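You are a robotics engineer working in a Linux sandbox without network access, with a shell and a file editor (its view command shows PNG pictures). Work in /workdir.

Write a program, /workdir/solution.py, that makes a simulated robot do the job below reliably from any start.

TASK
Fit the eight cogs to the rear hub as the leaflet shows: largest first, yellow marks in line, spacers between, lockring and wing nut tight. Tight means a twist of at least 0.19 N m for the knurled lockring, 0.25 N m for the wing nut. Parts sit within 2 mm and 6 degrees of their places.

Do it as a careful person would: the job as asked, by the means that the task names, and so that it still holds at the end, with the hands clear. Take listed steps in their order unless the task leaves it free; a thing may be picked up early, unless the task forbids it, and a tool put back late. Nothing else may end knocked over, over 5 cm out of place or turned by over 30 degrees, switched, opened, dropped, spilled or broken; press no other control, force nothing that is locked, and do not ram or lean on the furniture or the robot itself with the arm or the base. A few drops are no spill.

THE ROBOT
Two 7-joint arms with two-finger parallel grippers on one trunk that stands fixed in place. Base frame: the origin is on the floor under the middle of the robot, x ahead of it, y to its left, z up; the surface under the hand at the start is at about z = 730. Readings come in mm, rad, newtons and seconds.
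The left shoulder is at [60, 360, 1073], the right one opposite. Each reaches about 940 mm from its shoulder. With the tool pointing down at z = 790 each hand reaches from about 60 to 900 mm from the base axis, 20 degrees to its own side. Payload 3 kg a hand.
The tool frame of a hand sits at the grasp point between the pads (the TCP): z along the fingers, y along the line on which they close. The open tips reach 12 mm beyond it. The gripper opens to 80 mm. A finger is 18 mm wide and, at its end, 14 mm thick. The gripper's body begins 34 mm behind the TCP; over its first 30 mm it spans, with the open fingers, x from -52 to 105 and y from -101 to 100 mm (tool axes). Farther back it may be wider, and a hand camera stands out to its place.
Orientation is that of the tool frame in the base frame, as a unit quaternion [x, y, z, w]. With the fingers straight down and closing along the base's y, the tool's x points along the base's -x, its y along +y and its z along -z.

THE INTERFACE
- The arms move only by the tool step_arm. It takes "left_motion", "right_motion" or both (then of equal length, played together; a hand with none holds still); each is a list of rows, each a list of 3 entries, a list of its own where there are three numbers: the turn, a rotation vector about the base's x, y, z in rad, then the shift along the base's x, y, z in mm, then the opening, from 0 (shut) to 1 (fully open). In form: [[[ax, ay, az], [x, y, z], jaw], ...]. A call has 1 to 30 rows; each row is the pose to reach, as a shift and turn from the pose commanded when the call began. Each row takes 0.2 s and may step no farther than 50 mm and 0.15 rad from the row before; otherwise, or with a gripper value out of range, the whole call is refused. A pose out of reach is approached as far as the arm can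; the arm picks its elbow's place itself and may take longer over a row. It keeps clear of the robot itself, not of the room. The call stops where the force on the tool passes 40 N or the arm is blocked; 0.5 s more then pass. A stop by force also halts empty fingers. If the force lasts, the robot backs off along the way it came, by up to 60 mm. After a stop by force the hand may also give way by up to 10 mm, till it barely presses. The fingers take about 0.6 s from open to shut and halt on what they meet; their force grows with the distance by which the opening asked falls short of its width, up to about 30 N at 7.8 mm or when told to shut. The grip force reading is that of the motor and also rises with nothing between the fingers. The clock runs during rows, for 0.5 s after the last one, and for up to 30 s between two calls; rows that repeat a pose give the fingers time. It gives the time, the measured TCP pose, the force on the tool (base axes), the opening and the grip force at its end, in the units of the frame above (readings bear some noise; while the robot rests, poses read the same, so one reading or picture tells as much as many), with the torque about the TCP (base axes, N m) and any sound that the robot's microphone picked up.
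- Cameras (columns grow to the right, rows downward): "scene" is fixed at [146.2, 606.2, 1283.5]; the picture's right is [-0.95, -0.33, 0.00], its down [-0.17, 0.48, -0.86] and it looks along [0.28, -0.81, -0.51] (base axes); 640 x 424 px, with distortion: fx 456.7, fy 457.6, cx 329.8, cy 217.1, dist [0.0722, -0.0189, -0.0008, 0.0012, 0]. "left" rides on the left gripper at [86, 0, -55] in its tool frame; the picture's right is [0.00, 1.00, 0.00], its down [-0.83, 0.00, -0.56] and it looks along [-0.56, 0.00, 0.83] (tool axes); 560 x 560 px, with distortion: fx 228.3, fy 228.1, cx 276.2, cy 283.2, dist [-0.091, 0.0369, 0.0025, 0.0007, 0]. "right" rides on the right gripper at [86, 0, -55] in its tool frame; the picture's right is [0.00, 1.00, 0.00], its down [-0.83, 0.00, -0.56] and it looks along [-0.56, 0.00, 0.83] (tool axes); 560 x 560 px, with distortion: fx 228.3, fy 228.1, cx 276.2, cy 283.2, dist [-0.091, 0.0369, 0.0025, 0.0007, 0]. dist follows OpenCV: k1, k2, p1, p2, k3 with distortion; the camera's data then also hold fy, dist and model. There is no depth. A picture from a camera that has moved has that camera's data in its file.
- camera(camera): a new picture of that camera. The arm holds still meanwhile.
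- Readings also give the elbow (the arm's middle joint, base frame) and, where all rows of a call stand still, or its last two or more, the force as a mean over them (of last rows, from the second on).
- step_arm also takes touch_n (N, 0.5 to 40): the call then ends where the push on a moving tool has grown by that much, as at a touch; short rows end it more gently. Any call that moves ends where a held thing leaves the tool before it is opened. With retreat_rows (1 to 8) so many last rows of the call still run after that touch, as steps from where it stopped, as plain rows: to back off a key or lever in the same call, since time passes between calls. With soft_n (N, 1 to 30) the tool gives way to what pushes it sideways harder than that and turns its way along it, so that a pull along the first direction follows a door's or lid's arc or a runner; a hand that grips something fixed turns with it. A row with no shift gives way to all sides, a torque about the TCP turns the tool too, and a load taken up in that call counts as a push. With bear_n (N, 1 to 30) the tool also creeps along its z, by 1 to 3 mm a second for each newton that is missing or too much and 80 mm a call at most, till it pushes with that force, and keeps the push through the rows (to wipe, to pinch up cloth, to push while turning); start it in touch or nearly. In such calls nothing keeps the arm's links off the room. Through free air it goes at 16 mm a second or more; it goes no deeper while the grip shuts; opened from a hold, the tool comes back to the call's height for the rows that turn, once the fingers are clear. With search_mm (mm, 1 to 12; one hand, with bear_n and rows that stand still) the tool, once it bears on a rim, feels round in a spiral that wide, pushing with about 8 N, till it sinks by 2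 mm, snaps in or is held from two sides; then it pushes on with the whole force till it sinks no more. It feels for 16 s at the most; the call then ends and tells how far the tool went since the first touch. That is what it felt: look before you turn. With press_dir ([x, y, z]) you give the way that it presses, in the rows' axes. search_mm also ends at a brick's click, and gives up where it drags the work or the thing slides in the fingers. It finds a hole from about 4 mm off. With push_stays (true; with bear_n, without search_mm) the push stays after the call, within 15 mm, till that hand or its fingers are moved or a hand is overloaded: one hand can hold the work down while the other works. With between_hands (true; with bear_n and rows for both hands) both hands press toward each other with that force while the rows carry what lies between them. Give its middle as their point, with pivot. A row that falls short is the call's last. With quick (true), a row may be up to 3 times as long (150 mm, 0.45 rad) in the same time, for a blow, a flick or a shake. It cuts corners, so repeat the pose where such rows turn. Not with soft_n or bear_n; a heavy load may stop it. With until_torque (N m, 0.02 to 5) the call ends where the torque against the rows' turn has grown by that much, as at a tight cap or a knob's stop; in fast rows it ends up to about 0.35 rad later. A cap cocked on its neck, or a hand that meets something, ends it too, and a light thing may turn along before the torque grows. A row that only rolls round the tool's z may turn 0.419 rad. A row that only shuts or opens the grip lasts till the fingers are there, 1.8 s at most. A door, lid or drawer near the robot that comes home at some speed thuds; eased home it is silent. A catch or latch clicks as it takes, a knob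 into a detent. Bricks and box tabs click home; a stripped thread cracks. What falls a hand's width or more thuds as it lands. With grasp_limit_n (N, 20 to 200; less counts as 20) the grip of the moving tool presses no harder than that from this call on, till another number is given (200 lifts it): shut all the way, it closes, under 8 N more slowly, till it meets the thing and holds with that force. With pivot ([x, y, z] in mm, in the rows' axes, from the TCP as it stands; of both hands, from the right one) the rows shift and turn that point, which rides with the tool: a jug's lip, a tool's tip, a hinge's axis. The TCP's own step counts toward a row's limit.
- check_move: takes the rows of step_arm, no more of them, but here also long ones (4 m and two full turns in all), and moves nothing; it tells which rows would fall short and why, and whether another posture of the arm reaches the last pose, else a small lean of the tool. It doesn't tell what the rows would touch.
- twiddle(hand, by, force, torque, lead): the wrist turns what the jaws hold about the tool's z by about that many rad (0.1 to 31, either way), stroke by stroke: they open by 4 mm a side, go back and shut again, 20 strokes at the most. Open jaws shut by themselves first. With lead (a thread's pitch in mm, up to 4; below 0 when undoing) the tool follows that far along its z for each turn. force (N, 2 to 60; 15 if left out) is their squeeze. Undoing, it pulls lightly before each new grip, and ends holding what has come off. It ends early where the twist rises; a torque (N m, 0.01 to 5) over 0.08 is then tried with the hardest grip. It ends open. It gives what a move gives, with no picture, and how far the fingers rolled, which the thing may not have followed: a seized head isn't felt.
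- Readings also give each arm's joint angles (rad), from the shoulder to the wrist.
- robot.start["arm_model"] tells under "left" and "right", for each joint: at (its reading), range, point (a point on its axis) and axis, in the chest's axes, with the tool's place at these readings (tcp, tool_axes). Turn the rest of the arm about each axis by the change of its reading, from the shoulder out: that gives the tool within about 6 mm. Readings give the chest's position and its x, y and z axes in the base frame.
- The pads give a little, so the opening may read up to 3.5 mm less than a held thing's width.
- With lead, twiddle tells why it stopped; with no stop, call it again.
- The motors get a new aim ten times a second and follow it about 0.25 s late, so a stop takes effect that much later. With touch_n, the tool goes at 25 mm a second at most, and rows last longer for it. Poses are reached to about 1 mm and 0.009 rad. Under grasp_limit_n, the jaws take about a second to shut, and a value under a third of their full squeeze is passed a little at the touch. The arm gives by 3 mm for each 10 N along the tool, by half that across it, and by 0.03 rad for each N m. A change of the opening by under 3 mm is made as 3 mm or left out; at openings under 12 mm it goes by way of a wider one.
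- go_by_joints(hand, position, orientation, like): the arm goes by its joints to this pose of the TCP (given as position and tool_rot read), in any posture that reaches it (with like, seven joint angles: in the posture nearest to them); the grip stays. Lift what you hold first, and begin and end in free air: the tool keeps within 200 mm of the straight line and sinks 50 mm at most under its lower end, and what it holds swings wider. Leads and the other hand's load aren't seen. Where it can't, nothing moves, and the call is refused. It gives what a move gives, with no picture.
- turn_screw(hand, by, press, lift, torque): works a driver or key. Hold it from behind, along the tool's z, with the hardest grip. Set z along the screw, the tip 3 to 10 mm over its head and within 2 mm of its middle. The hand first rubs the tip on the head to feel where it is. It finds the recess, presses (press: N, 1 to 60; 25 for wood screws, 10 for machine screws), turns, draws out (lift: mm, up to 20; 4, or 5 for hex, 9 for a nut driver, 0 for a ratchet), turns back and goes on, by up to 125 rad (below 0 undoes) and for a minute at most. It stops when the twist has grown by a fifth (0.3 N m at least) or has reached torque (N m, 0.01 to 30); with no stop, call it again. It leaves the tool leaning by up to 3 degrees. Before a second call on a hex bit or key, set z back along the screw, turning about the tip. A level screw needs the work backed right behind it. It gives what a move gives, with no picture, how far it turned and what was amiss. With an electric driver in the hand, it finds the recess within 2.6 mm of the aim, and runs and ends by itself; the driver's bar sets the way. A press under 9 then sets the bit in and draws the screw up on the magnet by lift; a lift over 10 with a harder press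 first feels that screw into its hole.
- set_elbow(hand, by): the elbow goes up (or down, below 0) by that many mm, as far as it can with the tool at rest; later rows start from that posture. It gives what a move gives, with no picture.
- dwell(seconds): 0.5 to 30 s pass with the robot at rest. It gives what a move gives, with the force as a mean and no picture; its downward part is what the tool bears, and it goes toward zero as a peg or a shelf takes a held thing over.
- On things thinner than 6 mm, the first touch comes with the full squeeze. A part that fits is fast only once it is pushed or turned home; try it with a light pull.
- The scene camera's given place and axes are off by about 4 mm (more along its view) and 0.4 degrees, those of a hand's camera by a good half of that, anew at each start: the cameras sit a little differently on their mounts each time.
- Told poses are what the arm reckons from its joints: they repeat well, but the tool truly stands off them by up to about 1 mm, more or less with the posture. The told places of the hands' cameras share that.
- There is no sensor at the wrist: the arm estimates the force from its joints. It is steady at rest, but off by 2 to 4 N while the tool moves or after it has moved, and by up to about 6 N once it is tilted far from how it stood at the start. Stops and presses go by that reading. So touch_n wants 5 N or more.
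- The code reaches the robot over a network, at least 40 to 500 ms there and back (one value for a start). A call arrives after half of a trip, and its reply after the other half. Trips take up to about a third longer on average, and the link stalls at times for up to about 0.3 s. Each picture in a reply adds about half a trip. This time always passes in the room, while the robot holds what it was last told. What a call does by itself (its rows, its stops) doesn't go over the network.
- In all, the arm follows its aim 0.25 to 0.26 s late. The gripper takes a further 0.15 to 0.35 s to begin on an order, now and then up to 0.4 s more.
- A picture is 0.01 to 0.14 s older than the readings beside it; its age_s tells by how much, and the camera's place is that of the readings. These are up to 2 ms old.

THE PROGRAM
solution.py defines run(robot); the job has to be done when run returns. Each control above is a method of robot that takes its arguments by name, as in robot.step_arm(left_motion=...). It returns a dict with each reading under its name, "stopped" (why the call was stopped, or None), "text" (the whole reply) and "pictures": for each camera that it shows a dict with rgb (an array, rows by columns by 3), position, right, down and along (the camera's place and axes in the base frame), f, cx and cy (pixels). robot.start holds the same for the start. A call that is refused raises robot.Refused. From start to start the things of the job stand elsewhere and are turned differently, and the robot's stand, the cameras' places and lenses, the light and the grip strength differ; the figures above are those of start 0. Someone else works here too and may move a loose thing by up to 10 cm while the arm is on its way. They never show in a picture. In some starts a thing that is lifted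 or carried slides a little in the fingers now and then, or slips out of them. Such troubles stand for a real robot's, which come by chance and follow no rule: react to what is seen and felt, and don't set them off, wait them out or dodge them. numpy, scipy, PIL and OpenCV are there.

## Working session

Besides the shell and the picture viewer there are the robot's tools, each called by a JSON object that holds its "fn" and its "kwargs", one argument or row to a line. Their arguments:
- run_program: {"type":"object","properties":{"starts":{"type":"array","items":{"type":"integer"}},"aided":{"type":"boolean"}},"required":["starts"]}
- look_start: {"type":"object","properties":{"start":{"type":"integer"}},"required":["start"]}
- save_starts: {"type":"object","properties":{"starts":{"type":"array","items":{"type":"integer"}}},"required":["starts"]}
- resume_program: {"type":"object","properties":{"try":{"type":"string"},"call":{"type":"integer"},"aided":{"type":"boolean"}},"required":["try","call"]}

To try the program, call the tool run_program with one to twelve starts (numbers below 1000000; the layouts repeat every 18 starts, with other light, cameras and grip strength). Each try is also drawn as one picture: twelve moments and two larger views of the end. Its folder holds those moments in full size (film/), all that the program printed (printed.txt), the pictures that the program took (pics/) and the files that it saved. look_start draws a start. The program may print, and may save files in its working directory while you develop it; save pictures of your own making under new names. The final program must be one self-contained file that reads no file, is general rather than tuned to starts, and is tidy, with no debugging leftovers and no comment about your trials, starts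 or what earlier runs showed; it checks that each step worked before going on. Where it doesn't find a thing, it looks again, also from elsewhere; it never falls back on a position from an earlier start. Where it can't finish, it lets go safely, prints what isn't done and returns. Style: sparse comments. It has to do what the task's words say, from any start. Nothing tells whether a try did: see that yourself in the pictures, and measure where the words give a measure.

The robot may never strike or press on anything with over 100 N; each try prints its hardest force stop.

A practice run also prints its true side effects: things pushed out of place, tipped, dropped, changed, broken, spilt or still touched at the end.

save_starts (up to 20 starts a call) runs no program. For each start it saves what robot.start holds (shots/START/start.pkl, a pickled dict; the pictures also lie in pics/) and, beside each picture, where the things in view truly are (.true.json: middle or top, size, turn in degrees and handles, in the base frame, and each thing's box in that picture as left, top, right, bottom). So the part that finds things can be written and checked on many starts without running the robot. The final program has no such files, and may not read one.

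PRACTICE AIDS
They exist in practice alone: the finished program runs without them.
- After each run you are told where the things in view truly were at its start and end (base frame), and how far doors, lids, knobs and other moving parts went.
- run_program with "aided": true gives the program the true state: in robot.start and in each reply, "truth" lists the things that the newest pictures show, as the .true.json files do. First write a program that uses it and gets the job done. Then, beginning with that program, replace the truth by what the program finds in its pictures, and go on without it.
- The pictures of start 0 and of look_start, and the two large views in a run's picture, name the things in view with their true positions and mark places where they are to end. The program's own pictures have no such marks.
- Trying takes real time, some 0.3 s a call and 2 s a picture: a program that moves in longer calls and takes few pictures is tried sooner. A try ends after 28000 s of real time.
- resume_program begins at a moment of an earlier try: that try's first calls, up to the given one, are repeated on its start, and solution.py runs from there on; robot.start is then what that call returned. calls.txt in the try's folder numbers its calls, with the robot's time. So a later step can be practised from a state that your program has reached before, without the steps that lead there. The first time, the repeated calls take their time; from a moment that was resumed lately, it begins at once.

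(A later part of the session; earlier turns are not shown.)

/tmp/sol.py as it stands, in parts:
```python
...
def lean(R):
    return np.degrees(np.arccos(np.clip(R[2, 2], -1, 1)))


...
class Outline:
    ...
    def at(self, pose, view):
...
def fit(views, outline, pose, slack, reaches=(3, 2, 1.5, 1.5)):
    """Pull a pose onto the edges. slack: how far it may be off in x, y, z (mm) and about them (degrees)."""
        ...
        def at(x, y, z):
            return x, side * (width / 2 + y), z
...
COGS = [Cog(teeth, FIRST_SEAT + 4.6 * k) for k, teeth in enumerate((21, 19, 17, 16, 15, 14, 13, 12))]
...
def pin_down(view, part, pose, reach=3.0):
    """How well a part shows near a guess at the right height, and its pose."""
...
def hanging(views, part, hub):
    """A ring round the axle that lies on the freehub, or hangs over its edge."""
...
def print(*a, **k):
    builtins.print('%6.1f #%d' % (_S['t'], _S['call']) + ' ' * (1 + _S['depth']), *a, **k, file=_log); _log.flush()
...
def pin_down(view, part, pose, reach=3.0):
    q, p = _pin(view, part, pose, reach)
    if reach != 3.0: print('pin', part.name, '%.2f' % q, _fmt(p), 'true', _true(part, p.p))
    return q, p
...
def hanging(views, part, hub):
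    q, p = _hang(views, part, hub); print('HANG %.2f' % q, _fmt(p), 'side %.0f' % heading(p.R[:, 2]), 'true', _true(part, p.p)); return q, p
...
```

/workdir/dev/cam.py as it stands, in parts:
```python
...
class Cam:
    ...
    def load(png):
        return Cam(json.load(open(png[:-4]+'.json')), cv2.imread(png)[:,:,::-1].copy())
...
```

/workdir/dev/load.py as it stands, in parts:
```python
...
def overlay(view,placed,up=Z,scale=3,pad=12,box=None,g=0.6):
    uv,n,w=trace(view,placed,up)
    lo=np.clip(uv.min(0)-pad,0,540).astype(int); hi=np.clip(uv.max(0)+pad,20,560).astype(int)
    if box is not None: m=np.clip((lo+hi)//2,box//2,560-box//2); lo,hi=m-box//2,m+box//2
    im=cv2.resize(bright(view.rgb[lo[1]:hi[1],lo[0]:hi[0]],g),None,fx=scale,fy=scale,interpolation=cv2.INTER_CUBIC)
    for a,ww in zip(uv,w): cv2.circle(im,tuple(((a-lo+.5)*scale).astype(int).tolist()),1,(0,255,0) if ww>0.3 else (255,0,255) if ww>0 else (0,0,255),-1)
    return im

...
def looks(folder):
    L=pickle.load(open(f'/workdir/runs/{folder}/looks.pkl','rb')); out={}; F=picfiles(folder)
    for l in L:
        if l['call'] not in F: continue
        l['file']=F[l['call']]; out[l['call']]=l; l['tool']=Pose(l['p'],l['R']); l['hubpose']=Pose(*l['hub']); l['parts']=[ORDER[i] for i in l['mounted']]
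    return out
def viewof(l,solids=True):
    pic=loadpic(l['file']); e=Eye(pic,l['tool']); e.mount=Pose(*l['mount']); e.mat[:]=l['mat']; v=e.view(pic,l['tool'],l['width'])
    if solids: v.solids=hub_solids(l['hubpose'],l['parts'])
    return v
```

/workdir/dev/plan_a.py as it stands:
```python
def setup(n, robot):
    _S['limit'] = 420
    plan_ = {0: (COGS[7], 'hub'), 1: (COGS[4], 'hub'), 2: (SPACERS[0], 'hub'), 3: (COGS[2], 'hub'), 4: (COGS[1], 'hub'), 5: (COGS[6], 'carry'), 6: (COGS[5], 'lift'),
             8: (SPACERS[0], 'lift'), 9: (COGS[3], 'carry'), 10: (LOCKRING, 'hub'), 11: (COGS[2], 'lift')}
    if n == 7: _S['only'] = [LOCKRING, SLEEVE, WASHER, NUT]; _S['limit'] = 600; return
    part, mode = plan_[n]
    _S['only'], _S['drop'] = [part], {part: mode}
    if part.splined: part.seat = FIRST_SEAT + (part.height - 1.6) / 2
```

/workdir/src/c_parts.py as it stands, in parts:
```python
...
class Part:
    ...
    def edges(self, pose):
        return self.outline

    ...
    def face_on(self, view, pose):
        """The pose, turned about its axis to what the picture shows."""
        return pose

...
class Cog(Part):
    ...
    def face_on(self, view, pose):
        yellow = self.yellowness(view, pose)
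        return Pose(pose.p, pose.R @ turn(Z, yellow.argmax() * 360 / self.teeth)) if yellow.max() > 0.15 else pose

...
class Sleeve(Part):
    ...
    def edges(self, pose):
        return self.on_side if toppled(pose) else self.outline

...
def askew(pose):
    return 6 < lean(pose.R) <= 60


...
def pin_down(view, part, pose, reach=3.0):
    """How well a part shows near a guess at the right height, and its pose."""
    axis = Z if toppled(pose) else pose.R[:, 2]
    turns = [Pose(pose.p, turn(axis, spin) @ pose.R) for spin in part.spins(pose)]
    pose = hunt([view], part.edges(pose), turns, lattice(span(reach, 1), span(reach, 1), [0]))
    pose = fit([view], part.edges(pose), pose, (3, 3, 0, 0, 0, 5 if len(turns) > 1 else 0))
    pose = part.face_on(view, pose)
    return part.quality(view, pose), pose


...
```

```bash
cd /workdir; cat dev/load.py; python3 - <<'E'
p='src/c_parts.py'; s=open(p).read()
s=s.replace("""    pose = fit([view], part.edges(pose), pose, (3, 3, 0, 0, 0, 5 if len(turns) > 1 else 0))
    pose = part.face_on(view, pose)
""","""    play = 2 * askew(pose)
    pose = fit([view], part.edges(pose), pose, (3, 3, play, play, play, 5 if len(turns) > 1 else 0))
    pose = part.face_on(view, pose)
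""")
open(p,'w').write(s)
E
```

```text
import glob,sys,pickle,json,os
sys.path.insert(0,'/workdir/dev')
for _f in sorted(glob.glob('/workdir/src/[a-y]_*.py')): exec(compile(open(_f).read(),_f,'exec'))
from cam import save,grid,bright
np.set_printoptions(suppress=True,linewidth=200,precision=2)
STARTS=(18,20,21,22,24,26,29,31,34,35)
COGT={21:(-35,215,-80),19:(-140,310,-115),17:(80,215,-60),16:(80,320,-105),15:(-148,200,-90),14:(-35,325,-70),13:(80,120,-125),12:(-35,112,-75)}
SP=[(-80,-125),(70,-125),(-5,-165),(70,-205),(-5,-245),(70,-285),(-5,-325)]
def loadpic(png):
    d=json.load(open(png[:-4]+'.json')); d['rgb']=cv2.imread(png)[:,:,::-1].copy(); return d
def start_eyes(n):
    st=pickle.load(open(f'/workdir/shots/{n%18}/start.pkl','rb'))
    return st,{s:Eye(st['pictures'][s],Pose(st[s+'_position'],Rotation.from_quat(st[s+'_tool_rot']).as_matrix())) for s in('left','right')}
def dataset(n):
    d=pickle.load(open(f'/workdir/runs/018_start{n}/views.pkl','rb')); st,eyes=start_eyes(n); d['eyes']=eyes; d['q']={}
    for s,e in eyes.items():
        V=[v for v in d['views'] if v['side']==s]
        d['q'][s]=e.calibrate([v['pic'] for v in V[:3]],V[0]['width'])
    d['V']=[eyes[v['side']].view(v['pic'],toolof(v['pic'],v['side']),v['width']) for v in d['views']]
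    for s,e in eyes.items(): e.mat[:]=mat_tint([v for v,u in zip(d['V'],d['views']) if u['side']==s][:1],d['H'])
    return d
def overlay(view,placed,up=Z,scale=3,pad=12,box=None,g=0.6):
    uv,n,w=trace(view,placed,up)
    lo=np.clip(uv.min(0)-pad,0,540).astype(int); hi=np.clip(uv.max(0)+pad,20,560).astype(int)
    if box is not None: m=np.clip((lo+hi)//2,box//2,560-box//2); lo,hi=m-box//2,m+box//2
    im=cv2.resize(bright(view.rgb[lo[1]:hi[1],lo[0]:hi[0]],g),None,fx=scale,fy=scale,interpolation=cv2.INTER_CUBIC)
    for a,ww in zip(uv,w): cv2.circle(im,tuple(((a-lo+.5)*scale).astype(int).tolist()),1,(0,255,0) if ww>0.3 else (255,0,255) if ww>0 else (0,0,255),-1)
    return im

_a=np.radians(34.18); MOUNT=Pose([85.7,0,-55.1],np.array([[0,1,0],[-np.cos(_a),0,-np.sin(_a)],[-np.sin(_a),0,np.cos(_a)]]).T)
def campose(p): return Pose(p['position'],Rotation.from_matrix(np.array([p['right'],p['down'],p['along']],float).T).as_matrix())
def toolof(pic,side): return (campose(pic)@MOUNT.inverse()).moved([0.8,0.4,1.35] if side=='right' else [0,0,-0.2])
def runeyes(folder):
    eyes={}
    for s in('left','right'):
        p=loadpic(f'{folder}/pics/000_{s}.png'); eyes[s]=Eye(p,toolof(p,s)); eyes[s].q=eyes[s].calibrate([p],80); eyes[s].mat[:]=(-0.31,0.03)
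    return eyes
def picfiles(folder):
    calls=[int(l.split()[0]) for l in open(f'/workdir/runs/{folder}/calls.txt') if 'camera' in l]
    files=sorted((f for f in glob.glob(f'/workdir/runs/{folder}/pics/*.png') if not os.path.basename(f).startswith('000')),key=lambda f:int(os.path.basename(f).split('_')[0]))
    return dict(zip(calls[::-1],files[::-1]))
def looks(folder):
    L=pickle.load(open(f'/workdir/runs/{folder}/looks.pkl','rb')); out={}; F=picfiles(folder)
    for l in L:
        if l['call'] not in F: continue
        l['file']=F[l['call']]; out[l['call']]=l; l['tool']=Pose(l['p'],l['R']); l['hubpose']=Pose(*l['hub']); l['parts']=[ORDER[i] for i in l['mounted']]
    return out
def viewof(l,solids=True):
    pic=loadpic(l['file']); e=Eye(pic,l['tool']); e.mount=Pose(*l['mount']); e.mat[:]=l['mat']; v=e.view(pic,l['tool'],l['width'])
    if solids: v.solids=hub_solids(l['hubpose'],l['parts'])
    return v
```

```bash
cd /workdir; cat > /tmp/t1.py <<'E'
exec(open('/workdir/dev/load.py').read())
L=looks('033_start0'); print(list(L)[:14])
part=COGS[7]
ks=[k for k in L if 28<k<=40]
V=[viewof(L[k]) for k in ks]
hub=L[45]['hubpose']
q,p=hanging(V,part,hub); print(q,p.p,lean(p.R),p.yaw)
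v=viewof(L[45]); q2,p2=pin_down(v,part,p,4); print(q2,p2.p,lean(p2.R),p2.yaw)
ims=[overlay(x,part.outline.at(pp,x),pp.R[:,2],scale=3,box=130) for x,pp in ((V[0],p),(V[1],p),(v,p2))]
cv2.imwrite('/tmp/o.png',np.hstack(ims)[:,:,::-1])
E
python3 /tmp/t1.py
```

```text
[6, 8, 10, 12, 14, 17, 35, 40, 45, 48, 52, 54, 57, 62]
0.5160224019563994 [ 474.9  -162.62  864.3 ] 47.23401069967185 -170.62570251351687
0.6628117774031181 [ 474.92 -160.69  865.8 ] 48.205820203947425 -169.61007514006585
```

View /tmp/o.png

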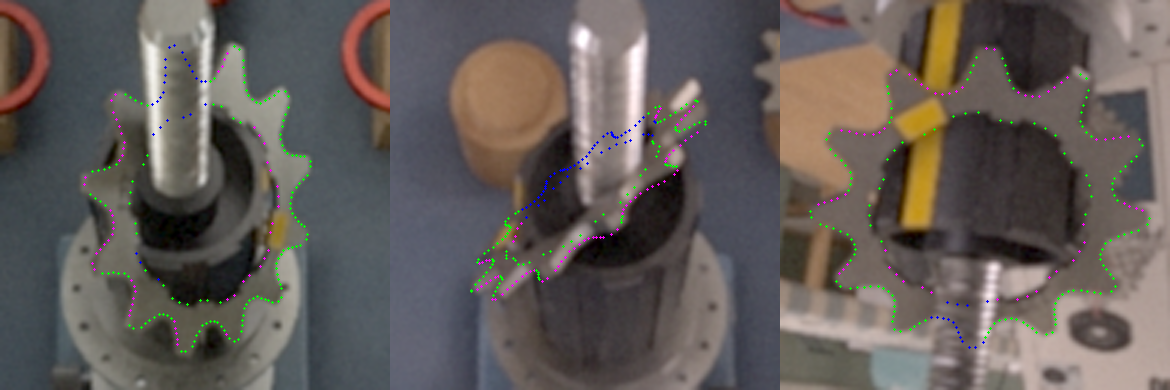

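```bash
cd /workdir; dev/mk dev/plan_a.py
```

```text
1705 solution.py
```

{"fn": "run_program", "kwargs": {
  "starts": [1,2,3,4,5,6,7,8,9,10,11],
  "aided": true
}}

```text
start 1: the program ran to its end; ended at 146 s after 67 calls; force stops 0; side effects: none; picture: runs/034_start1/film.png
truly, at the start (base frame, mm): twenty-one tooth cog middle [445.0, 150.0, 762.0], turned -80.0 degrees; cog spacer middle [550.0, -190.0, 756.0], turned -90.0 degrees; nineteen tooth cog middle [340.0, 245.0, 762.0], turned -115.0 degrees; cog spacer middle [550.0, -270.0, 756.0], turned -90.0 degrees; seventeen tooth cog middle [560.0, 150.0, 762.0], turned -60.0 degrees; cog spacer middle [550.0, -350.0, 756.0], turned -90.0 degrees; sixteen tooth cog middle [560.0, 255.0, 762.0], turned -105.0 degrees; cog spacer middle [475.0, -230.0, 756.0], turned -90.0 degrees; fifteen tooth cog middle [332.0, 135.0, 762.0], turned -90.0 degrees; cog spacer middle [475.0, -310.0, 756.0], turned -90.0 degrees; fourteen tooth cog middle [445.0, 260.0, 762.0], turned -70.0 degrees; cog spacer middle [475.0, -390.0, 756.0], turned -90.0 degrees; thirteen tooth cog middle [560.0, 55.0, 762.0], turned -125.0 degrees; cog spacer middle [400.0, -190.0, 756.0], turned -90.0 degrees; twelve tooth cog middle [445.0, 47.0, 762.0], turned -75.0 degrees; axle sleeve middle [371.0, 99.0, 748.0], turned 41.0 degrees
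truly, at the end (base frame, mm): twenty-one tooth cog middle [445.0, 150.0, 762.0], turned -80.0 degrees; cog spacer middle [550.0, -190.0, 756.0], turned -90.0 degrees; nineteen tooth cog middle [340.0, 245.0, 762.0], turned -115.0 degrees; cog spacer middle [550.0, -270.0, 756.0], turned -90.0 degrees; seventeen tooth cog middle [560.0, 150.0, 762.0], turned -60.0 degrees; cog spacer middle [550.0, -350.0, 756.0], turned -90.0 degrees; sixteen tooth cog middle [560.0, 255.0, 762.0], turned -105.0 degrees; cog spacer middle [475.0, -230.0, 756.0], turned -90.0 degrees; fifteen tooth cog middle [480.0, -65.0, 835.0], turned -90.0 degrees; cog spacer middle [475.0, -310.0, 756.0], turned -90.0 degrees; fourteen tooth cog middle [445.0, 260.0, 762.0], turned -70.0 degrees; cog spacer middle [475.0, -390.0, 756.0], turned -90.0 degrees; thirteen tooth cog middle [560.0, 55.0, 762.0], turned -125.0 degrees; cog spacer middle [400.0, -190.0, 756.0], turned -90.0 degrees; twelve tooth cog middle [445.0, 47.0, 762.0], turned -75.0 degrees; axle sleeve middle [371.0, 99.0, 748.0], turned 41.0 degrees

start 2: the program ran to its end; ended at 138 s after 69 calls; force stops 0; side effects: none; picture: runs/034_start2/film.png
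truly, at the start (base frame, mm): twenty-one tooth cog middle [445.0, 150.0, 762.0], turned -80.0 degrees; cog spacer middle [550.0, -190.0, 756.0], turned -90.0 degrees; nineteen tooth cog middle [340.0, 245.0, 762.0], turned -115.0 degrees; cog spacer middle [550.0, -270.0, 756.0], turned -90.0 degrees; seventeen tooth cog middle [560.0, 150.0, 762.0], turned -60.0 degrees; cog spacer middle [550.0, -350.0, 756.0], turned -90.0 degrees; sixteen tooth cog middle [560.0, 255.0, 762.0], turned -105.0 degrees; cog spacer middle [475.0, -230.0, 756.0], turned -90.0 degrees; fifteen tooth cog middle [332.0, 135.0, 762.0], turned -90.0 degrees; cog spacer middle [475.0, -310.0, 756.0], turned -90.0 degrees; fourteen tooth cog middle [445.0, 260.0, 762.0], turned -70.0 degrees; cog spacer middle [475.0, -390.0, 756.0], turned -90.0 degrees; thirteen tooth cog middle [560.0, 55.0, 762.0], turned -125.0 degrees; cog spacer middle [400.0, -190.0, 756.0], turned -90.0 degrees; twelve tooth cog middle [445.0, 47.0, 762.0], turned -75.0 degrees; axle sleeve middle [420.0, 200.0, 748.0], turned -85.0 degrees
truly, at the end (base frame, mm): twenty-one tooth cog middle [445.0, 150.0, 762.0], turned -80.0 degrees; cog spacer middle [480.0, -65.0, 835.0], turned 171.0 degrees; nineteen tooth cog middle [340.0, 245.0, 762.0], turned -115.0 degrees; cog spacer middle [550.0, -270.0, 756.0], turned -90.0 degrees; seventeen tooth cog middle [560.0, 150.0, 762.0], turned -60.0 degrees; cog spacer middle [550.0, -350.0, 756.0], turned -90.0 degrees; sixteen tooth cog middle [560.0, 255.0, 762.0], turned -105.0 degrees; cog spacer middle [475.0, -230.0, 756.0], turned -90.0 degrees; fifteen tooth cog middle [332.0, 135.0, 762.0], turned -90.0 degrees; cog spacer middle [475.0, -310.0, 756.0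], turned -90.0 degrees; fourteen tooth cog middle [445.0, 260.0, 762.0], turned -70.0 degrees; cog spacer middle [475.0, -390.0, 756.0], turned -90.0 degrees; thirteen tooth cog middle [560.0, 55.0, 762.0], turned -125.0 degrees; cog spacer middle [400.0, -190.0, 756.0], turned -90.0 degrees; twelve tooth cog middle [445.0, 47.0, 762.0], turned -75.0 degrees; axle sleeve middle [420.0, 200.0, 748.0], turned -85.0 degrees

start 3: the program ran to its end; ended at 147 s after 67 calls; force stops 0; side effects: none; picture: runs/034_start3/film.png
truly, at the start (base frame, mm): twenty-one tooth cog middle [495.0, 200.0, 762.0], turned -80.0 degrees; cog spacer middle [600.0, -140.0, 756.0], turned -90.0 degrees; nineteen tooth cog middle [390.0, 295.0, 762.0], turned -115.0 degrees; cog spacer middle [600.0, -220.0, 756.0], turned -90.0 degrees; seventeen tooth cog middle [610.0, 200.0, 762.0], turned -60.0 degrees; cog spacer middle [600.0, -300.0, 756.0], turned -90.0 degrees; sixteen tooth cog middle [610.0, 305.0, 762.0], turned -105.0 degrees; cog spacer middle [525.0, -180.0, 756.0], turned -90.0 degrees; fifteen tooth cog middle [382.0, 185.0, 762.0], turned -90.0 degrees; cog spacer middle [525.0, -260.0, 756.0], turned -90.0 degrees; fourteen tooth cog middle [495.0, 310.0, 762.0], turned -70.0 degrees; cog spacer middle [525.0, -340.0, 756.0], turned -90.0 degrees; thirteen tooth cog middle [610.0, 105.0, 762.0], turned -125.0 degrees; cog spacer middle [450.0, -140.0, 756.0], turned -90.0 degrees; twelve tooth cog middle [495.0, 97.0, 762.0], turned -75.0 degrees; axle sleeve middle [653.0, -27.0, 748.0], turned 110.0 degrees
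truly, at the end (base frame, mm): twenty-one tooth cog middle [495.0, 200.0, 762.0], turned -80.0 degrees; cog spacer middle [600.0, -140.0, 756.0], turned -90.0 degrees; nineteen tooth cog middle [390.0, 295.0, 762.0], turned -115.0 degrees; cog spacer middle [600.0, -220.0, 756.0], turned -90.0 degrees; seventeen tooth cog middle [530.0, -15.0, 835.0], turned -90.0 degrees; cog spacer middle [600.0, -300.0, 756.0], turned -90.0 degrees; sixteen tooth cog middle [610.0, 305.0, 762.0], turned -105.0 degrees; cog spacer middle [525.0, -180.0, 756.0], turned -90.0 degrees; fifteen tooth cog middle [382.0, 185.0, 762.0], turned -90.0 degrees; cog spacer middle [525.0, -260.0, 756.0], turned -90.0 degrees; fourteen tooth cog middle [495.0, 310.0, 762.0], turned -70.0 degrees; cog spacer middle [525.0, -340.0, 756.0], turned -90.0 degrees; thirteen tooth cog middle [610.0, 105.0, 762.0], turned -125.0 degrees; cog spacer middle [450.0, -140.0, 756.0], turned -90.0 degrees; twelve tooth cog middle [495.0, 97.0, 762.0], turned -75.0 degrees; axle sleeve middle [653.0, -27.0, 748.0], turned 110.0 degrees

start 4: the program ran to its end; ended at 344 s after 205 calls; force stops 0; side effects: none; picture: runs/034_start4/film.png
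truly, at the start (base frame, mm): twenty-one tooth cog middle [445.0, 150.0, 762.0], turned -80.0 degrees; cog spacer middle [550.0, -190.0, 756.0], turned -90.0 degrees; nineteen tooth cog middle [340.0, 245.0, 762.0], turned -115.0 degrees; cog spacer middle [550.0, -270.0, 756.0], turned -90.0 degrees; seventeen tooth cog middle [560.0, 150.0, 762.0], turned -60.0 degrees; cog spacer middle [550.0, -350.0, 756.0], turned -90.0 degrees; sixteen tooth cog middle [560.0, 255.0, 762.0], turned -105.0 degrees; cog spacer middle [475.0, -230.0, 756.0], turned -90.0 degrees; fifteen tooth cog middle [332.0, 135.0, 762.0], turned -90.0 degrees; cog spacer middle [475.0, -310.0, 756.0], turned -90.0 degrees; fourteen tooth cog middle [445.0, 260.0, 762.0], turned -70.0 degrees; cog spacer middle [475.0, -390.0, 756.0], turned -90.0 degrees; thirteen tooth cog middle [560.0, 55.0, 762.0], turned -125.0 degrees; cog spacer middle [400.0, -190.0, 756.0], turned -90.0 degrees; twelve tooth cog middle [445.0, 47.0, 762.0], turned -75.0 degrees; axle sleeve middle [265.0, -247.0, 739.0], turned 88.0 degrees
truly, at the end (base frame, mm): twenty-one tooth cog middle [445.0, 150.0, 762.0], turned -80.0 degrees; cog spacer middle [550.0, -190.0, 756.0], turned -90.0 degrees; nineteen tooth cog middle [480.0, -65.0, 835.0], turned -90.0 degrees; cog spacer middle [550.0, -270.0, 756.0], turned -90.0 degrees; seventeen tooth cog middle [560.0, 150.0, 762.0], turned -60.0 degrees; cog spacer middle [550.0, -350.0, 756.0], turned -90.0 degrees; sixteen tooth cog middle [560.0, 255.0, 762.0], turned -105.0 degrees; cog spacer middle [475.0, -230.0, 756.0], turned -90.0 degrees; fifteen tooth cog middle [332.0, 135.0, 762.0], turned -90.0 degrees; cog spacer middle [475.0, -310.0, 756.0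], turned -90.0 degrees; fourteen tooth cog middle [445.0, 260.0, 762.0], turned -70.0 degrees; cog spacer middle [475.0, -390.0, 756.0], turned -90.0 degrees; thirteen tooth cog middle [560.0, 55.0, 762.0], turned -125.0 degrees; cog spacer middle [400.0, -190.0, 756.0], turned -90.0 degrees; twelve tooth cog middle [445.0, 47.0, 762.0], turned -75.0 degrees; axle sleeve middle [265.0, -247.0, 739.0], turned 88.0 degrees

start 5: the program ran to its end; ended at 143 s after 80 calls; force stops 0; side effects: none; picture: runs/034_start5/film.png
truly, at the start (base frame, mm): twenty-one tooth cog middle [445.0, 50.0, 762.0], turned -80.0 degrees; cog spacer middle [550.0, -290.0, 756.0], turned -90.0 degrees; nineteen tooth cog middle [340.0, 145.0, 762.0], turned -115.0 degrees; cog spacer middle [550.0, -370.0, 756.0], turned -90.0 degrees; seventeen tooth cog middle [560.0, 50.0, 762.0], turned -60.0 degrees; cog spacer middle [550.0, -450.0, 756.0], turned -90.0 degrees; sixteen tooth cog middle [560.0, 155.0, 762.0], turned -105.0 degrees; cog spacer middle [475.0, -330.0, 756.0], turned -90.0 degrees; fifteen tooth cog middle [332.0, 35.0, 762.0], turned -90.0 degrees; cog spacer middle [475.0, -410.0, 756.0], turned -90.0 degrees; fourteen tooth cog middle [445.0, 160.0, 762.0], turned -70.0 degrees; cog spacer middle [475.0, -490.0, 756.0], turned -90.0 degrees; thirteen tooth cog middle [560.0, -45.0, 762.0], turned -125.0 degrees; cog spacer middle [400.0, -290.0, 756.0], turned -90.0 degrees; twelve tooth cog middle [445.0, -53.0, 762.0], turned -75.0 degrees; axle sleeve middle [578.0, -242.0, 748.0], turned 41.0 degrees
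truly, at the end (base frame, mm): twenty-one tooth cog middle [445.0, 50.0, 762.0], turned -80.0 degrees; cog spacer middle [550.0, -290.0, 756.0], turned -90.0 degrees; nineteen tooth cog middle [340.0, 145.0, 762.0], turned -115.0 degrees; cog spacer middle [550.0, -370.0, 756.0], turned -90.0 degrees; seventeen tooth cog middle [560.0, 50.0, 762.0], turned -60.0 degrees; cog spacer middle [550.0, -450.0, 756.0], turned -90.0 degrees; sixteen tooth cog middle [560.0, 155.0, 762.0], turned -105.0 degrees; cog spacer middle [475.0, -330.0, 756.0], turned -90.0 degrees; fifteen tooth cog middle [332.0, 35.0, 762.0], turned -90.0 degrees; cog spacer middle [475.0, -410.0, 756.0], turned -90.0 degrees; fourteen tooth cog middle [445.0, 160.0, 762.0], turned -70.0 degrees; cog spacer middle [475.0, -490.0, 756.0], turned -90.0 degrees; thirteen tooth cog middle [480.0, -165.0, 835.0], turned -90.0 degrees; cog spacer middle [400.0, -290.0, 756.0], turned -90.0 degrees; twelve tooth cog middle [445.0, -53.0, 762.0], turned -75.0 degrees; axle sleeve middle [578.0, -242.0, 748.0], turned 41.0 degrees

start 6: the program ran to its end; ended at 124 s after 63 calls; force stops 0; side effects: none; picture: runs/034_start6/film.png
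truly, at the start (base frame, mm): twenty-one tooth cog middle [545.0, 100.0, 762.0], turned -80.0 degrees; cog spacer middle [650.0, -240.0, 756.0], turned -90.0 degrees; nineteen tooth cog middle [440.0, 195.0, 762.0], turned -115.0 degrees; cog spacer middle [650.0, -320.0, 756.0], turned -90.0 degrees; seventeen tooth cog middle [660.0, 100.0, 762.0], turned -60.0 degrees; cog spacer middle [650.0, -400.0, 756.0], turned -90.0 degrees; sixteen tooth cog middle [660.0, 205.0, 762.0], turned -105.0 degrees; cog spacer middle [575.0, -280.0, 756.0], turned -90.0 degrees; fifteen tooth cog middle [432.0, 85.0, 762.0], turned -90.0 degrees; cog spacer middle [575.0, -360.0, 756.0], turned -90.0 degrees; fourteen tooth cog middle [545.0, 210.0, 762.0], turned -70.0 degrees; cog spacer middle [575.0, -440.0, 756.0], turned -90.0 degrees; thirteen tooth cog middle [660.0, 5.0, 762.0], turned -125.0 degrees; cog spacer middle [500.0, -240.0, 756.0], turned -90.0 degrees; twelve tooth cog middle [545.0, -3.0, 762.0], turned -75.0 degrees; axle sleeve middle [695.0, -82.0, 748.0], turned -22.0 degrees
truly, at the end (base frame, mm): twenty-one tooth cog middle [545.0, 100.0, 762.0], turned -80.0 degrees; cog spacer middle [650.0, -240.0, 756.0], turned -90.0 degrees; nineteen tooth cog middle [440.0, 195.0, 762.0], turned -115.0 degrees; cog spacer middle [650.0, -320.0, 756.0], turned -90.0 degrees; seventeen tooth cog middle [660.0, 100.0, 762.0], turned -60.0 degrees; cog spacer middle [650.0, -400.0, 756.0], turned -90.0 degrees; sixteen tooth cog middle [660.0, 205.0, 762.0], turned -105.0 degrees; cog spacer middle [575.0, -280.0, 756.0], turned -90.0 degrees; fifteen tooth cog middle [432.0, 85.0, 762.0], turned -90.0 degrees; cog spacer middle [575.0, -360.0, 756.0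], turned -90.0 degrees; fourteen tooth cog middle [580.0, -115.0, 835.0], turned -90.0 degrees; cog spacer middle [575.0, -440.0, 756.0], turned -90.0 degrees; thirteen tooth cog middle [660.0, 5.0, 762.0], turned -125.0 degrees; cog spacer middle [500.0, -240.0, 756.0], turned -90.0 degrees; twelve tooth cog middle [545.0, -3.0, 762.0], turned -75.0 degrees; axle sleeve middle [695.0, -82.0, 748.0], turned -22.0 degrees

start 7: the program ran to its end; ended at 429 s after 183 calls; force stops 0; side effects: none; picture: runs/034_start7/film.png
truly, at the start (base frame, mm): twenty-one tooth cog middle [545.0, 200.0, 762.0], turned -80.0 degrees; cog spacer middle [650.0, -140.0, 756.0], turned -90.0 degrees; nineteen tooth cog middle [440.0, 295.0, 762.0], turned -115.0 degrees; cog spacer middle [650.0, -220.0, 756.0], turned -90.0 degrees; seventeen tooth cog middle [660.0, 200.0, 762.0], turned -60.0 degrees; cog spacer middle [650.0, -300.0, 756.0], turned -90.0 degrees; sixteen tooth cog middle [660.0, 305.0, 762.0], turned -105.0 degrees; cog spacer middle [575.0, -180.0, 756.0], turned -90.0 degrees; fifteen tooth cog middle [432.0, 185.0, 762.0], turned -90.0 degrees; cog spacer middle [575.0, -260.0, 756.0], turned -90.0 degrees; fourteen tooth cog middle [545.0, 310.0, 762.0], turned -70.0 degrees; cog spacer middle [575.0, -340.0, 756.0], turned -90.0 degrees; thirteen tooth cog middle [660.0, 105.0, 762.0], turned -125.0 degrees; cog spacer middle [500.0, -140.0, 756.0], turned -90.0 degrees; twelve tooth cog middle [545.0, 97.0, 762.0], turned -75.0 degrees; axle sleeve middle [658.0, -40.0, 748.0], turned -79.0 degrees
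truly, at the end (base frame, mm): twenty-one tooth cog middle [545.0, 200.0, 762.0], turned -80.0 degrees; cog spacer middle [650.0, -140.0, 756.0], turned -90.0 degrees; nineteen tooth cog middle [440.0, 295.0, 762.0], turned -115.0 degrees; cog spacer middle [650.0, -220.0, 756.0], turned -90.0 degrees; seventeen tooth cog middle [660.0, 200.0, 762.0], turned -60.0 degrees; cog spacer middle [650.0, -300.0, 756.0], turned -90.0 degrees; sixteen tooth cog middle [660.0, 305.0, 762.0], turned -105.0 degrees; cog spacer middle [575.0, -180.0, 756.0], turned -90.0 degrees; fifteen tooth cog middle [432.0, 185.0, 762.0], turned -90.0 degrees; cog spacer middle [575.0, -260.0, 756.0], turned -90.0 degrees; fourteen tooth cog middle [545.0, 310.0, 762.0], turned -70.0 degrees; cog spacer middle [575.0, -340.0, 756.0], turned -90.0 degrees; thirteen tooth cog middle [660.0, 105.0, 762.0], turned -125.0 degrees; cog spacer middle [500.0, -140.0, 756.0], turned -90.0 degrees; twelve tooth cog middle [545.0, 97.0, 762.0], turned -75.0 degrees; axle sleeve middle [580.0, -14.0, 881.0], turned 160.0 degrees

start 8: the program ran to its end; ended at 110 s after 62 calls; force stops 0; side effects: none; picture: runs/034_start8/film.png
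truly, at the start (base frame, mm): twenty-one tooth cog middle [445.0, 150.0, 762.0], turned -80.0 degrees; cog spacer middle [550.0, -190.0, 756.0], turned -90.0 degrees; nineteen tooth cog middle [340.0, 245.0, 762.0], turned -115.0 degrees; cog spacer middle [550.0, -270.0, 756.0], turned -90.0 degrees; seventeen tooth cog middle [560.0, 150.0, 762.0], turned -60.0 degrees; cog spacer middle [550.0, -350.0, 756.0], turned -90.0 degrees; sixteen tooth cog middle [560.0, 255.0, 762.0], turned -105.0 degrees; cog spacer middle [475.0, -230.0, 756.0], turned -90.0 degrees; fifteen tooth cog middle [332.0, 135.0, 762.0], turned -90.0 degrees; cog spacer middle [475.0, -310.0, 756.0], turned -90.0 degrees; fourteen tooth cog middle [445.0, 260.0, 762.0], turned -70.0 degrees; cog spacer middle [475.0, -390.0, 756.0], turned -90.0 degrees; thirteen tooth cog middle [560.0, 55.0, 762.0], turned -125.0 degrees; cog spacer middle [400.0, -190.0, 756.0], turned -90.0 degrees; twelve tooth cog middle [445.0, 47.0, 762.0], turned -75.0 degrees; axle sleeve middle [491.0, 113.0, 748.0], turned -179.0 degrees
truly, at the end (base frame, mm): twenty-one tooth cog middle [445.0, 150.0, 762.0], turned -80.0 degrees; cog spacer middle [480.0, -65.0, 835.0], turned -104.0 degrees; nineteen tooth cog middle [340.0, 245.0, 762.0], turned -115.0 degrees; cog spacer middle [550.0, -270.0, 756.0], turned -90.0 degrees; seventeen tooth cog middle [560.0, 150.0, 762.0], turned -60.0 degrees; cog spacer middle [550.0, -350.0, 756.0], turned -90.0 degrees; sixteen tooth cog middle [560.0, 255.0, 762.0], turned -105.0 degrees; cog spacer middle [475.0, -230.0, 756.0], turned -90.0 degrees; fifteen tooth cog middle [332.0, 135.0, 762.0], turned -90.0 degrees; cog spacer middle [475.0, -310.0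, 756.0], turned -90.0 degrees; fourteen tooth cog middle [445.0, 260.0, 762.0], turned -70.0 degrees; cog spacer middle [475.0, -390.0, 756.0], turned -90.0 degrees; thirteen tooth cog middle [560.0, 55.0, 762.0], turned -125.0 degrees; cog spacer middle [400.0, -190.0, 756.0], turned -90.0 degrees; twelve tooth cog middle [445.0, 47.0, 762.0], turned -75.0 degrees; axle sleeve middle [491.0, 113.0, 748.0], turned -179.0 degrees

start 9: the program ran to its end; ended at 143 s after 65 calls; force stops 0; side effects: none; picture: runs/034_start9/film.png
truly, at the start (base frame, mm): twenty-one tooth cog middle [445.0, 150.0, 762.0], turned -80.0 degrees; cog spacer middle [550.0, -190.0, 756.0], turned -90.0 degrees; nineteen tooth cog middle [340.0, 245.0, 762.0], turned -115.0 degrees; cog spacer middle [550.0, -270.0, 756.0], turned -90.0 degrees; seventeen tooth cog middle [560.0, 150.0, 762.0], turned -60.0 degrees; cog spacer middle [550.0, -350.0, 756.0], turned -90.0 degrees; sixteen tooth cog middle [560.0, 255.0, 762.0], turned -105.0 degrees; cog spacer middle [475.0, -230.0, 756.0], turned -90.0 degrees; fifteen tooth cog middle [332.0, 135.0, 762.0], turned -90.0 degrees; cog spacer middle [475.0, -310.0, 756.0], turned -90.0 degrees; fourteen tooth cog middle [445.0, 260.0, 762.0], turned -70.0 degrees; cog spacer middle [475.0, -390.0, 756.0], turned -90.0 degrees; thirteen tooth cog middle [560.0, 55.0, 762.0], turned -125.0 degrees; cog spacer middle [400.0, -190.0, 756.0], turned -90.0 degrees; twelve tooth cog middle [445.0, 47.0, 762.0], turned -75.0 degrees; axle sleeve middle [318.0, -201.0, 748.0], turned 1.0 degrees
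truly, at the end (base frame, mm): twenty-one tooth cog middle [445.0, 150.0, 762.0], turned -80.0 degrees; cog spacer middle [550.0, -190.0, 756.0], turned -90.0 degrees; nineteen tooth cog middle [340.0, 245.0, 762.0], turned -115.0 degrees; cog spacer middle [550.0, -270.0, 756.0], turned -90.0 degrees; seventeen tooth cog middle [560.0, 150.0, 762.0], turned -60.0 degrees; cog spacer middle [550.0, -350.0, 756.0], turned -90.0 degrees; sixteen tooth cog middle [480.0, -65.0, 835.0], turned -89.0 degrees; cog spacer middle [475.0, -230.0, 756.0], turned -90.0 degrees; fifteen tooth cog middle [332.0, 135.0, 762.0], turned -90.0 degrees; cog spacer middle [475.0, -310.0, 756.0], turned -90.0 degrees; fourteen tooth cog middle [445.0, 260.0, 762.0], turned -70.0 degrees; cog spacer middle [475.0, -390.0, 756.0], turned -90.0 degrees; thirteen tooth cog middle [560.0, 55.0, 762.0], turned -125.0 degrees; cog spacer middle [400.0, -190.0, 756.0], turned -90.0 degrees; twelve tooth cog middle [445.0, 47.0, 762.0], turned -75.0 degrees; axle sleeve middle [318.0, -201.0, 748.0], turned 1.0 degrees

start 10: the program ran to its end; ended at 422 s after 249 calls; force stops 0; side effects: none; picture: runs/034_start10/film.png
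truly, at the start (base frame, mm): twenty-one tooth cog middle [445.0, 150.0, 762.0], turned -80.0 degrees; cog spacer middle [550.0, -190.0, 756.0], turned -90.0 degrees; nineteen tooth cog middle [340.0, 245.0, 762.0], turned -115.0 degrees; cog spacer middle [550.0, -270.0, 756.0], turned -90.0 degrees; seventeen tooth cog middle [560.0, 150.0, 762.0], turned -60.0 degrees; cog spacer middle [550.0, -350.0, 756.0], turned -90.0 degrees; sixteen tooth cog middle [560.0, 255.0, 762.0], turned -105.0 degrees; cog spacer middle [475.0, -230.0, 756.0], turned -90.0 degrees; fifteen tooth cog middle [332.0, 135.0, 762.0], turned -90.0 degrees; cog spacer middle [475.0, -310.0, 756.0], turned -90.0 degrees; fourteen tooth cog middle [445.0, 260.0, 762.0], turned -70.0 degrees; cog spacer middle [475.0, -390.0, 756.0], turned -90.0 degrees; thirteen tooth cog middle [560.0, 55.0, 762.0], turned -125.0 degrees; cog spacer middle [400.0, -190.0, 756.0], turned -90.0 degrees; twelve tooth cog middle [445.0, 47.0, 762.0], turned -75.0 degrees; axle sleeve middle [559.0, -31.0, 748.0], turned 22.0 degrees
truly, at the end (base frame, mm): twenty-one tooth cog middle [445.0, 150.0, 762.0], turned -80.0 degrees; cog spacer middle [550.0, -190.0, 756.0], turned -90.0 degrees; nineteen tooth cog middle [340.0, 245.0, 762.0], turned -115.0 degrees; cog spacer middle [550.0, -270.0, 756.0], turned -90.0 degrees; seventeen tooth cog middle [560.0, 150.0, 762.0], turned -60.0 degrees; cog spacer middle [550.0, -350.0, 756.0], turned -90.0 degrees; sixteen tooth cog middle [560.0, 255.0, 762.0], turned -105.0 degrees; cog spacer middle [475.0, -230.0, 756.0], turned -90.0 degrees; fifteen tooth cog middle [332.0, 135.0, 762.0], turned -90.0 degrees; cog spacer middle [475.0, -310.0, 756.0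], turned -90.0 degrees; fourteen tooth cog middle [445.0, 260.0, 762.0], turned -70.0 degrees; cog spacer middle [475.0, -390.0, 756.0], turned -90.0 degrees; thirteen tooth cog middle [560.0, 55.0, 762.0], turned -125.0 degrees; cog spacer middle [400.0, -190.0, 756.0], turned -90.0 degrees; twelve tooth cog middle [445.0, 47.0, 762.0], turned -75.0 degrees; axle sleeve middle [559.0, -31.0, 748.0], turned 22.0 degrees

start 11: the program ran to its end; ended at 131 s after 64 calls; force stops 0; side effects: none; picture: runs/034_start11/film.png
truly, at the start (base frame, mm): twenty-one tooth cog middle [445.0, 150.0, 762.0], turned -80.0 degrees; cog spacer middle [550.0, -190.0, 756.0], turned -90.0 degrees; nineteen tooth cog middle [340.0, 245.0, 762.0], turned -115.0 degrees; cog spacer middle [550.0, -270.0, 756.0], turned -90.0 degrees; seventeen tooth cog middle [560.0, 150.0, 762.0], turned -60.0 degrees; cog spacer middle [550.0, -350.0, 756.0], turned -90.0 degrees; sixteen tooth cog middle [560.0, 255.0, 762.0], turned -105.0 degrees; cog spacer middle [475.0, -230.0, 756.0], turned -90.0 degrees; fifteen tooth cog middle [332.0, 135.0, 762.0], turned -90.0 degrees; cog spacer middle [475.0, -310.0, 756.0], turned -90.0 degrees; fourteen tooth cog middle [445.0, 260.0, 762.0], turned -70.0 degrees; cog spacer middle [475.0, -390.0, 756.0], turned -90.0 degrees; thirteen tooth cog middle [560.0, 55.0, 762.0], turned -125.0 degrees; cog spacer middle [400.0, -190.0, 756.0], turned -90.0 degrees; twelve tooth cog middle [445.0, 47.0, 762.0], turned -75.0 degrees; axle sleeve middle [485.0, 240.0, 748.0], turned -100.0 degrees
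truly, at the end (base frame, mm): twenty-one tooth cog middle [445.0, 150.0, 762.0], turned -80.0 degrees; cog spacer middle [550.0, -190.0, 756.0], turned -90.0 degrees; nineteen tooth cog middle [340.0, 245.0, 762.0], turned -115.0 degrees; cog spacer middle [550.0, -270.0, 756.0], turned -90.0 degrees; seventeen tooth cog middle [480.0, -65.0, 835.0], turned -90.0 degrees; cog spacer middle [550.0, -350.0, 756.0], turned -90.0 degrees; sixteen tooth cog middle [560.0, 255.0, 762.0], turned -105.0 degrees; cog spacer middle [475.0, -230.0, 756.0], turned -90.0 degrees; fifteen tooth cog middle [332.0, 135.0, 762.0], turned -90.0 degrees; cog spacer middle [475.0, -310.0, 756.0], turned -90.0 degrees; fourteen tooth cog middle [445.0, 260.0, 762.0], turned -70.0 degrees; cog spacer middle [475.0, -390.0, 756.0], turned -90.0 degrees; thirteen tooth cog middle [560.0, 55.0, 762.0], turned -125.0 degrees; cog spacer middle [400.0, -190.0, 756.0], turned -90.0 degrees; twelve tooth cog middle [445.0, 47.0, 762.0], turned -75.0 degrees; axle sleeve middle [485.0, 240.0, 748.0], turned -100.0 degrees
```

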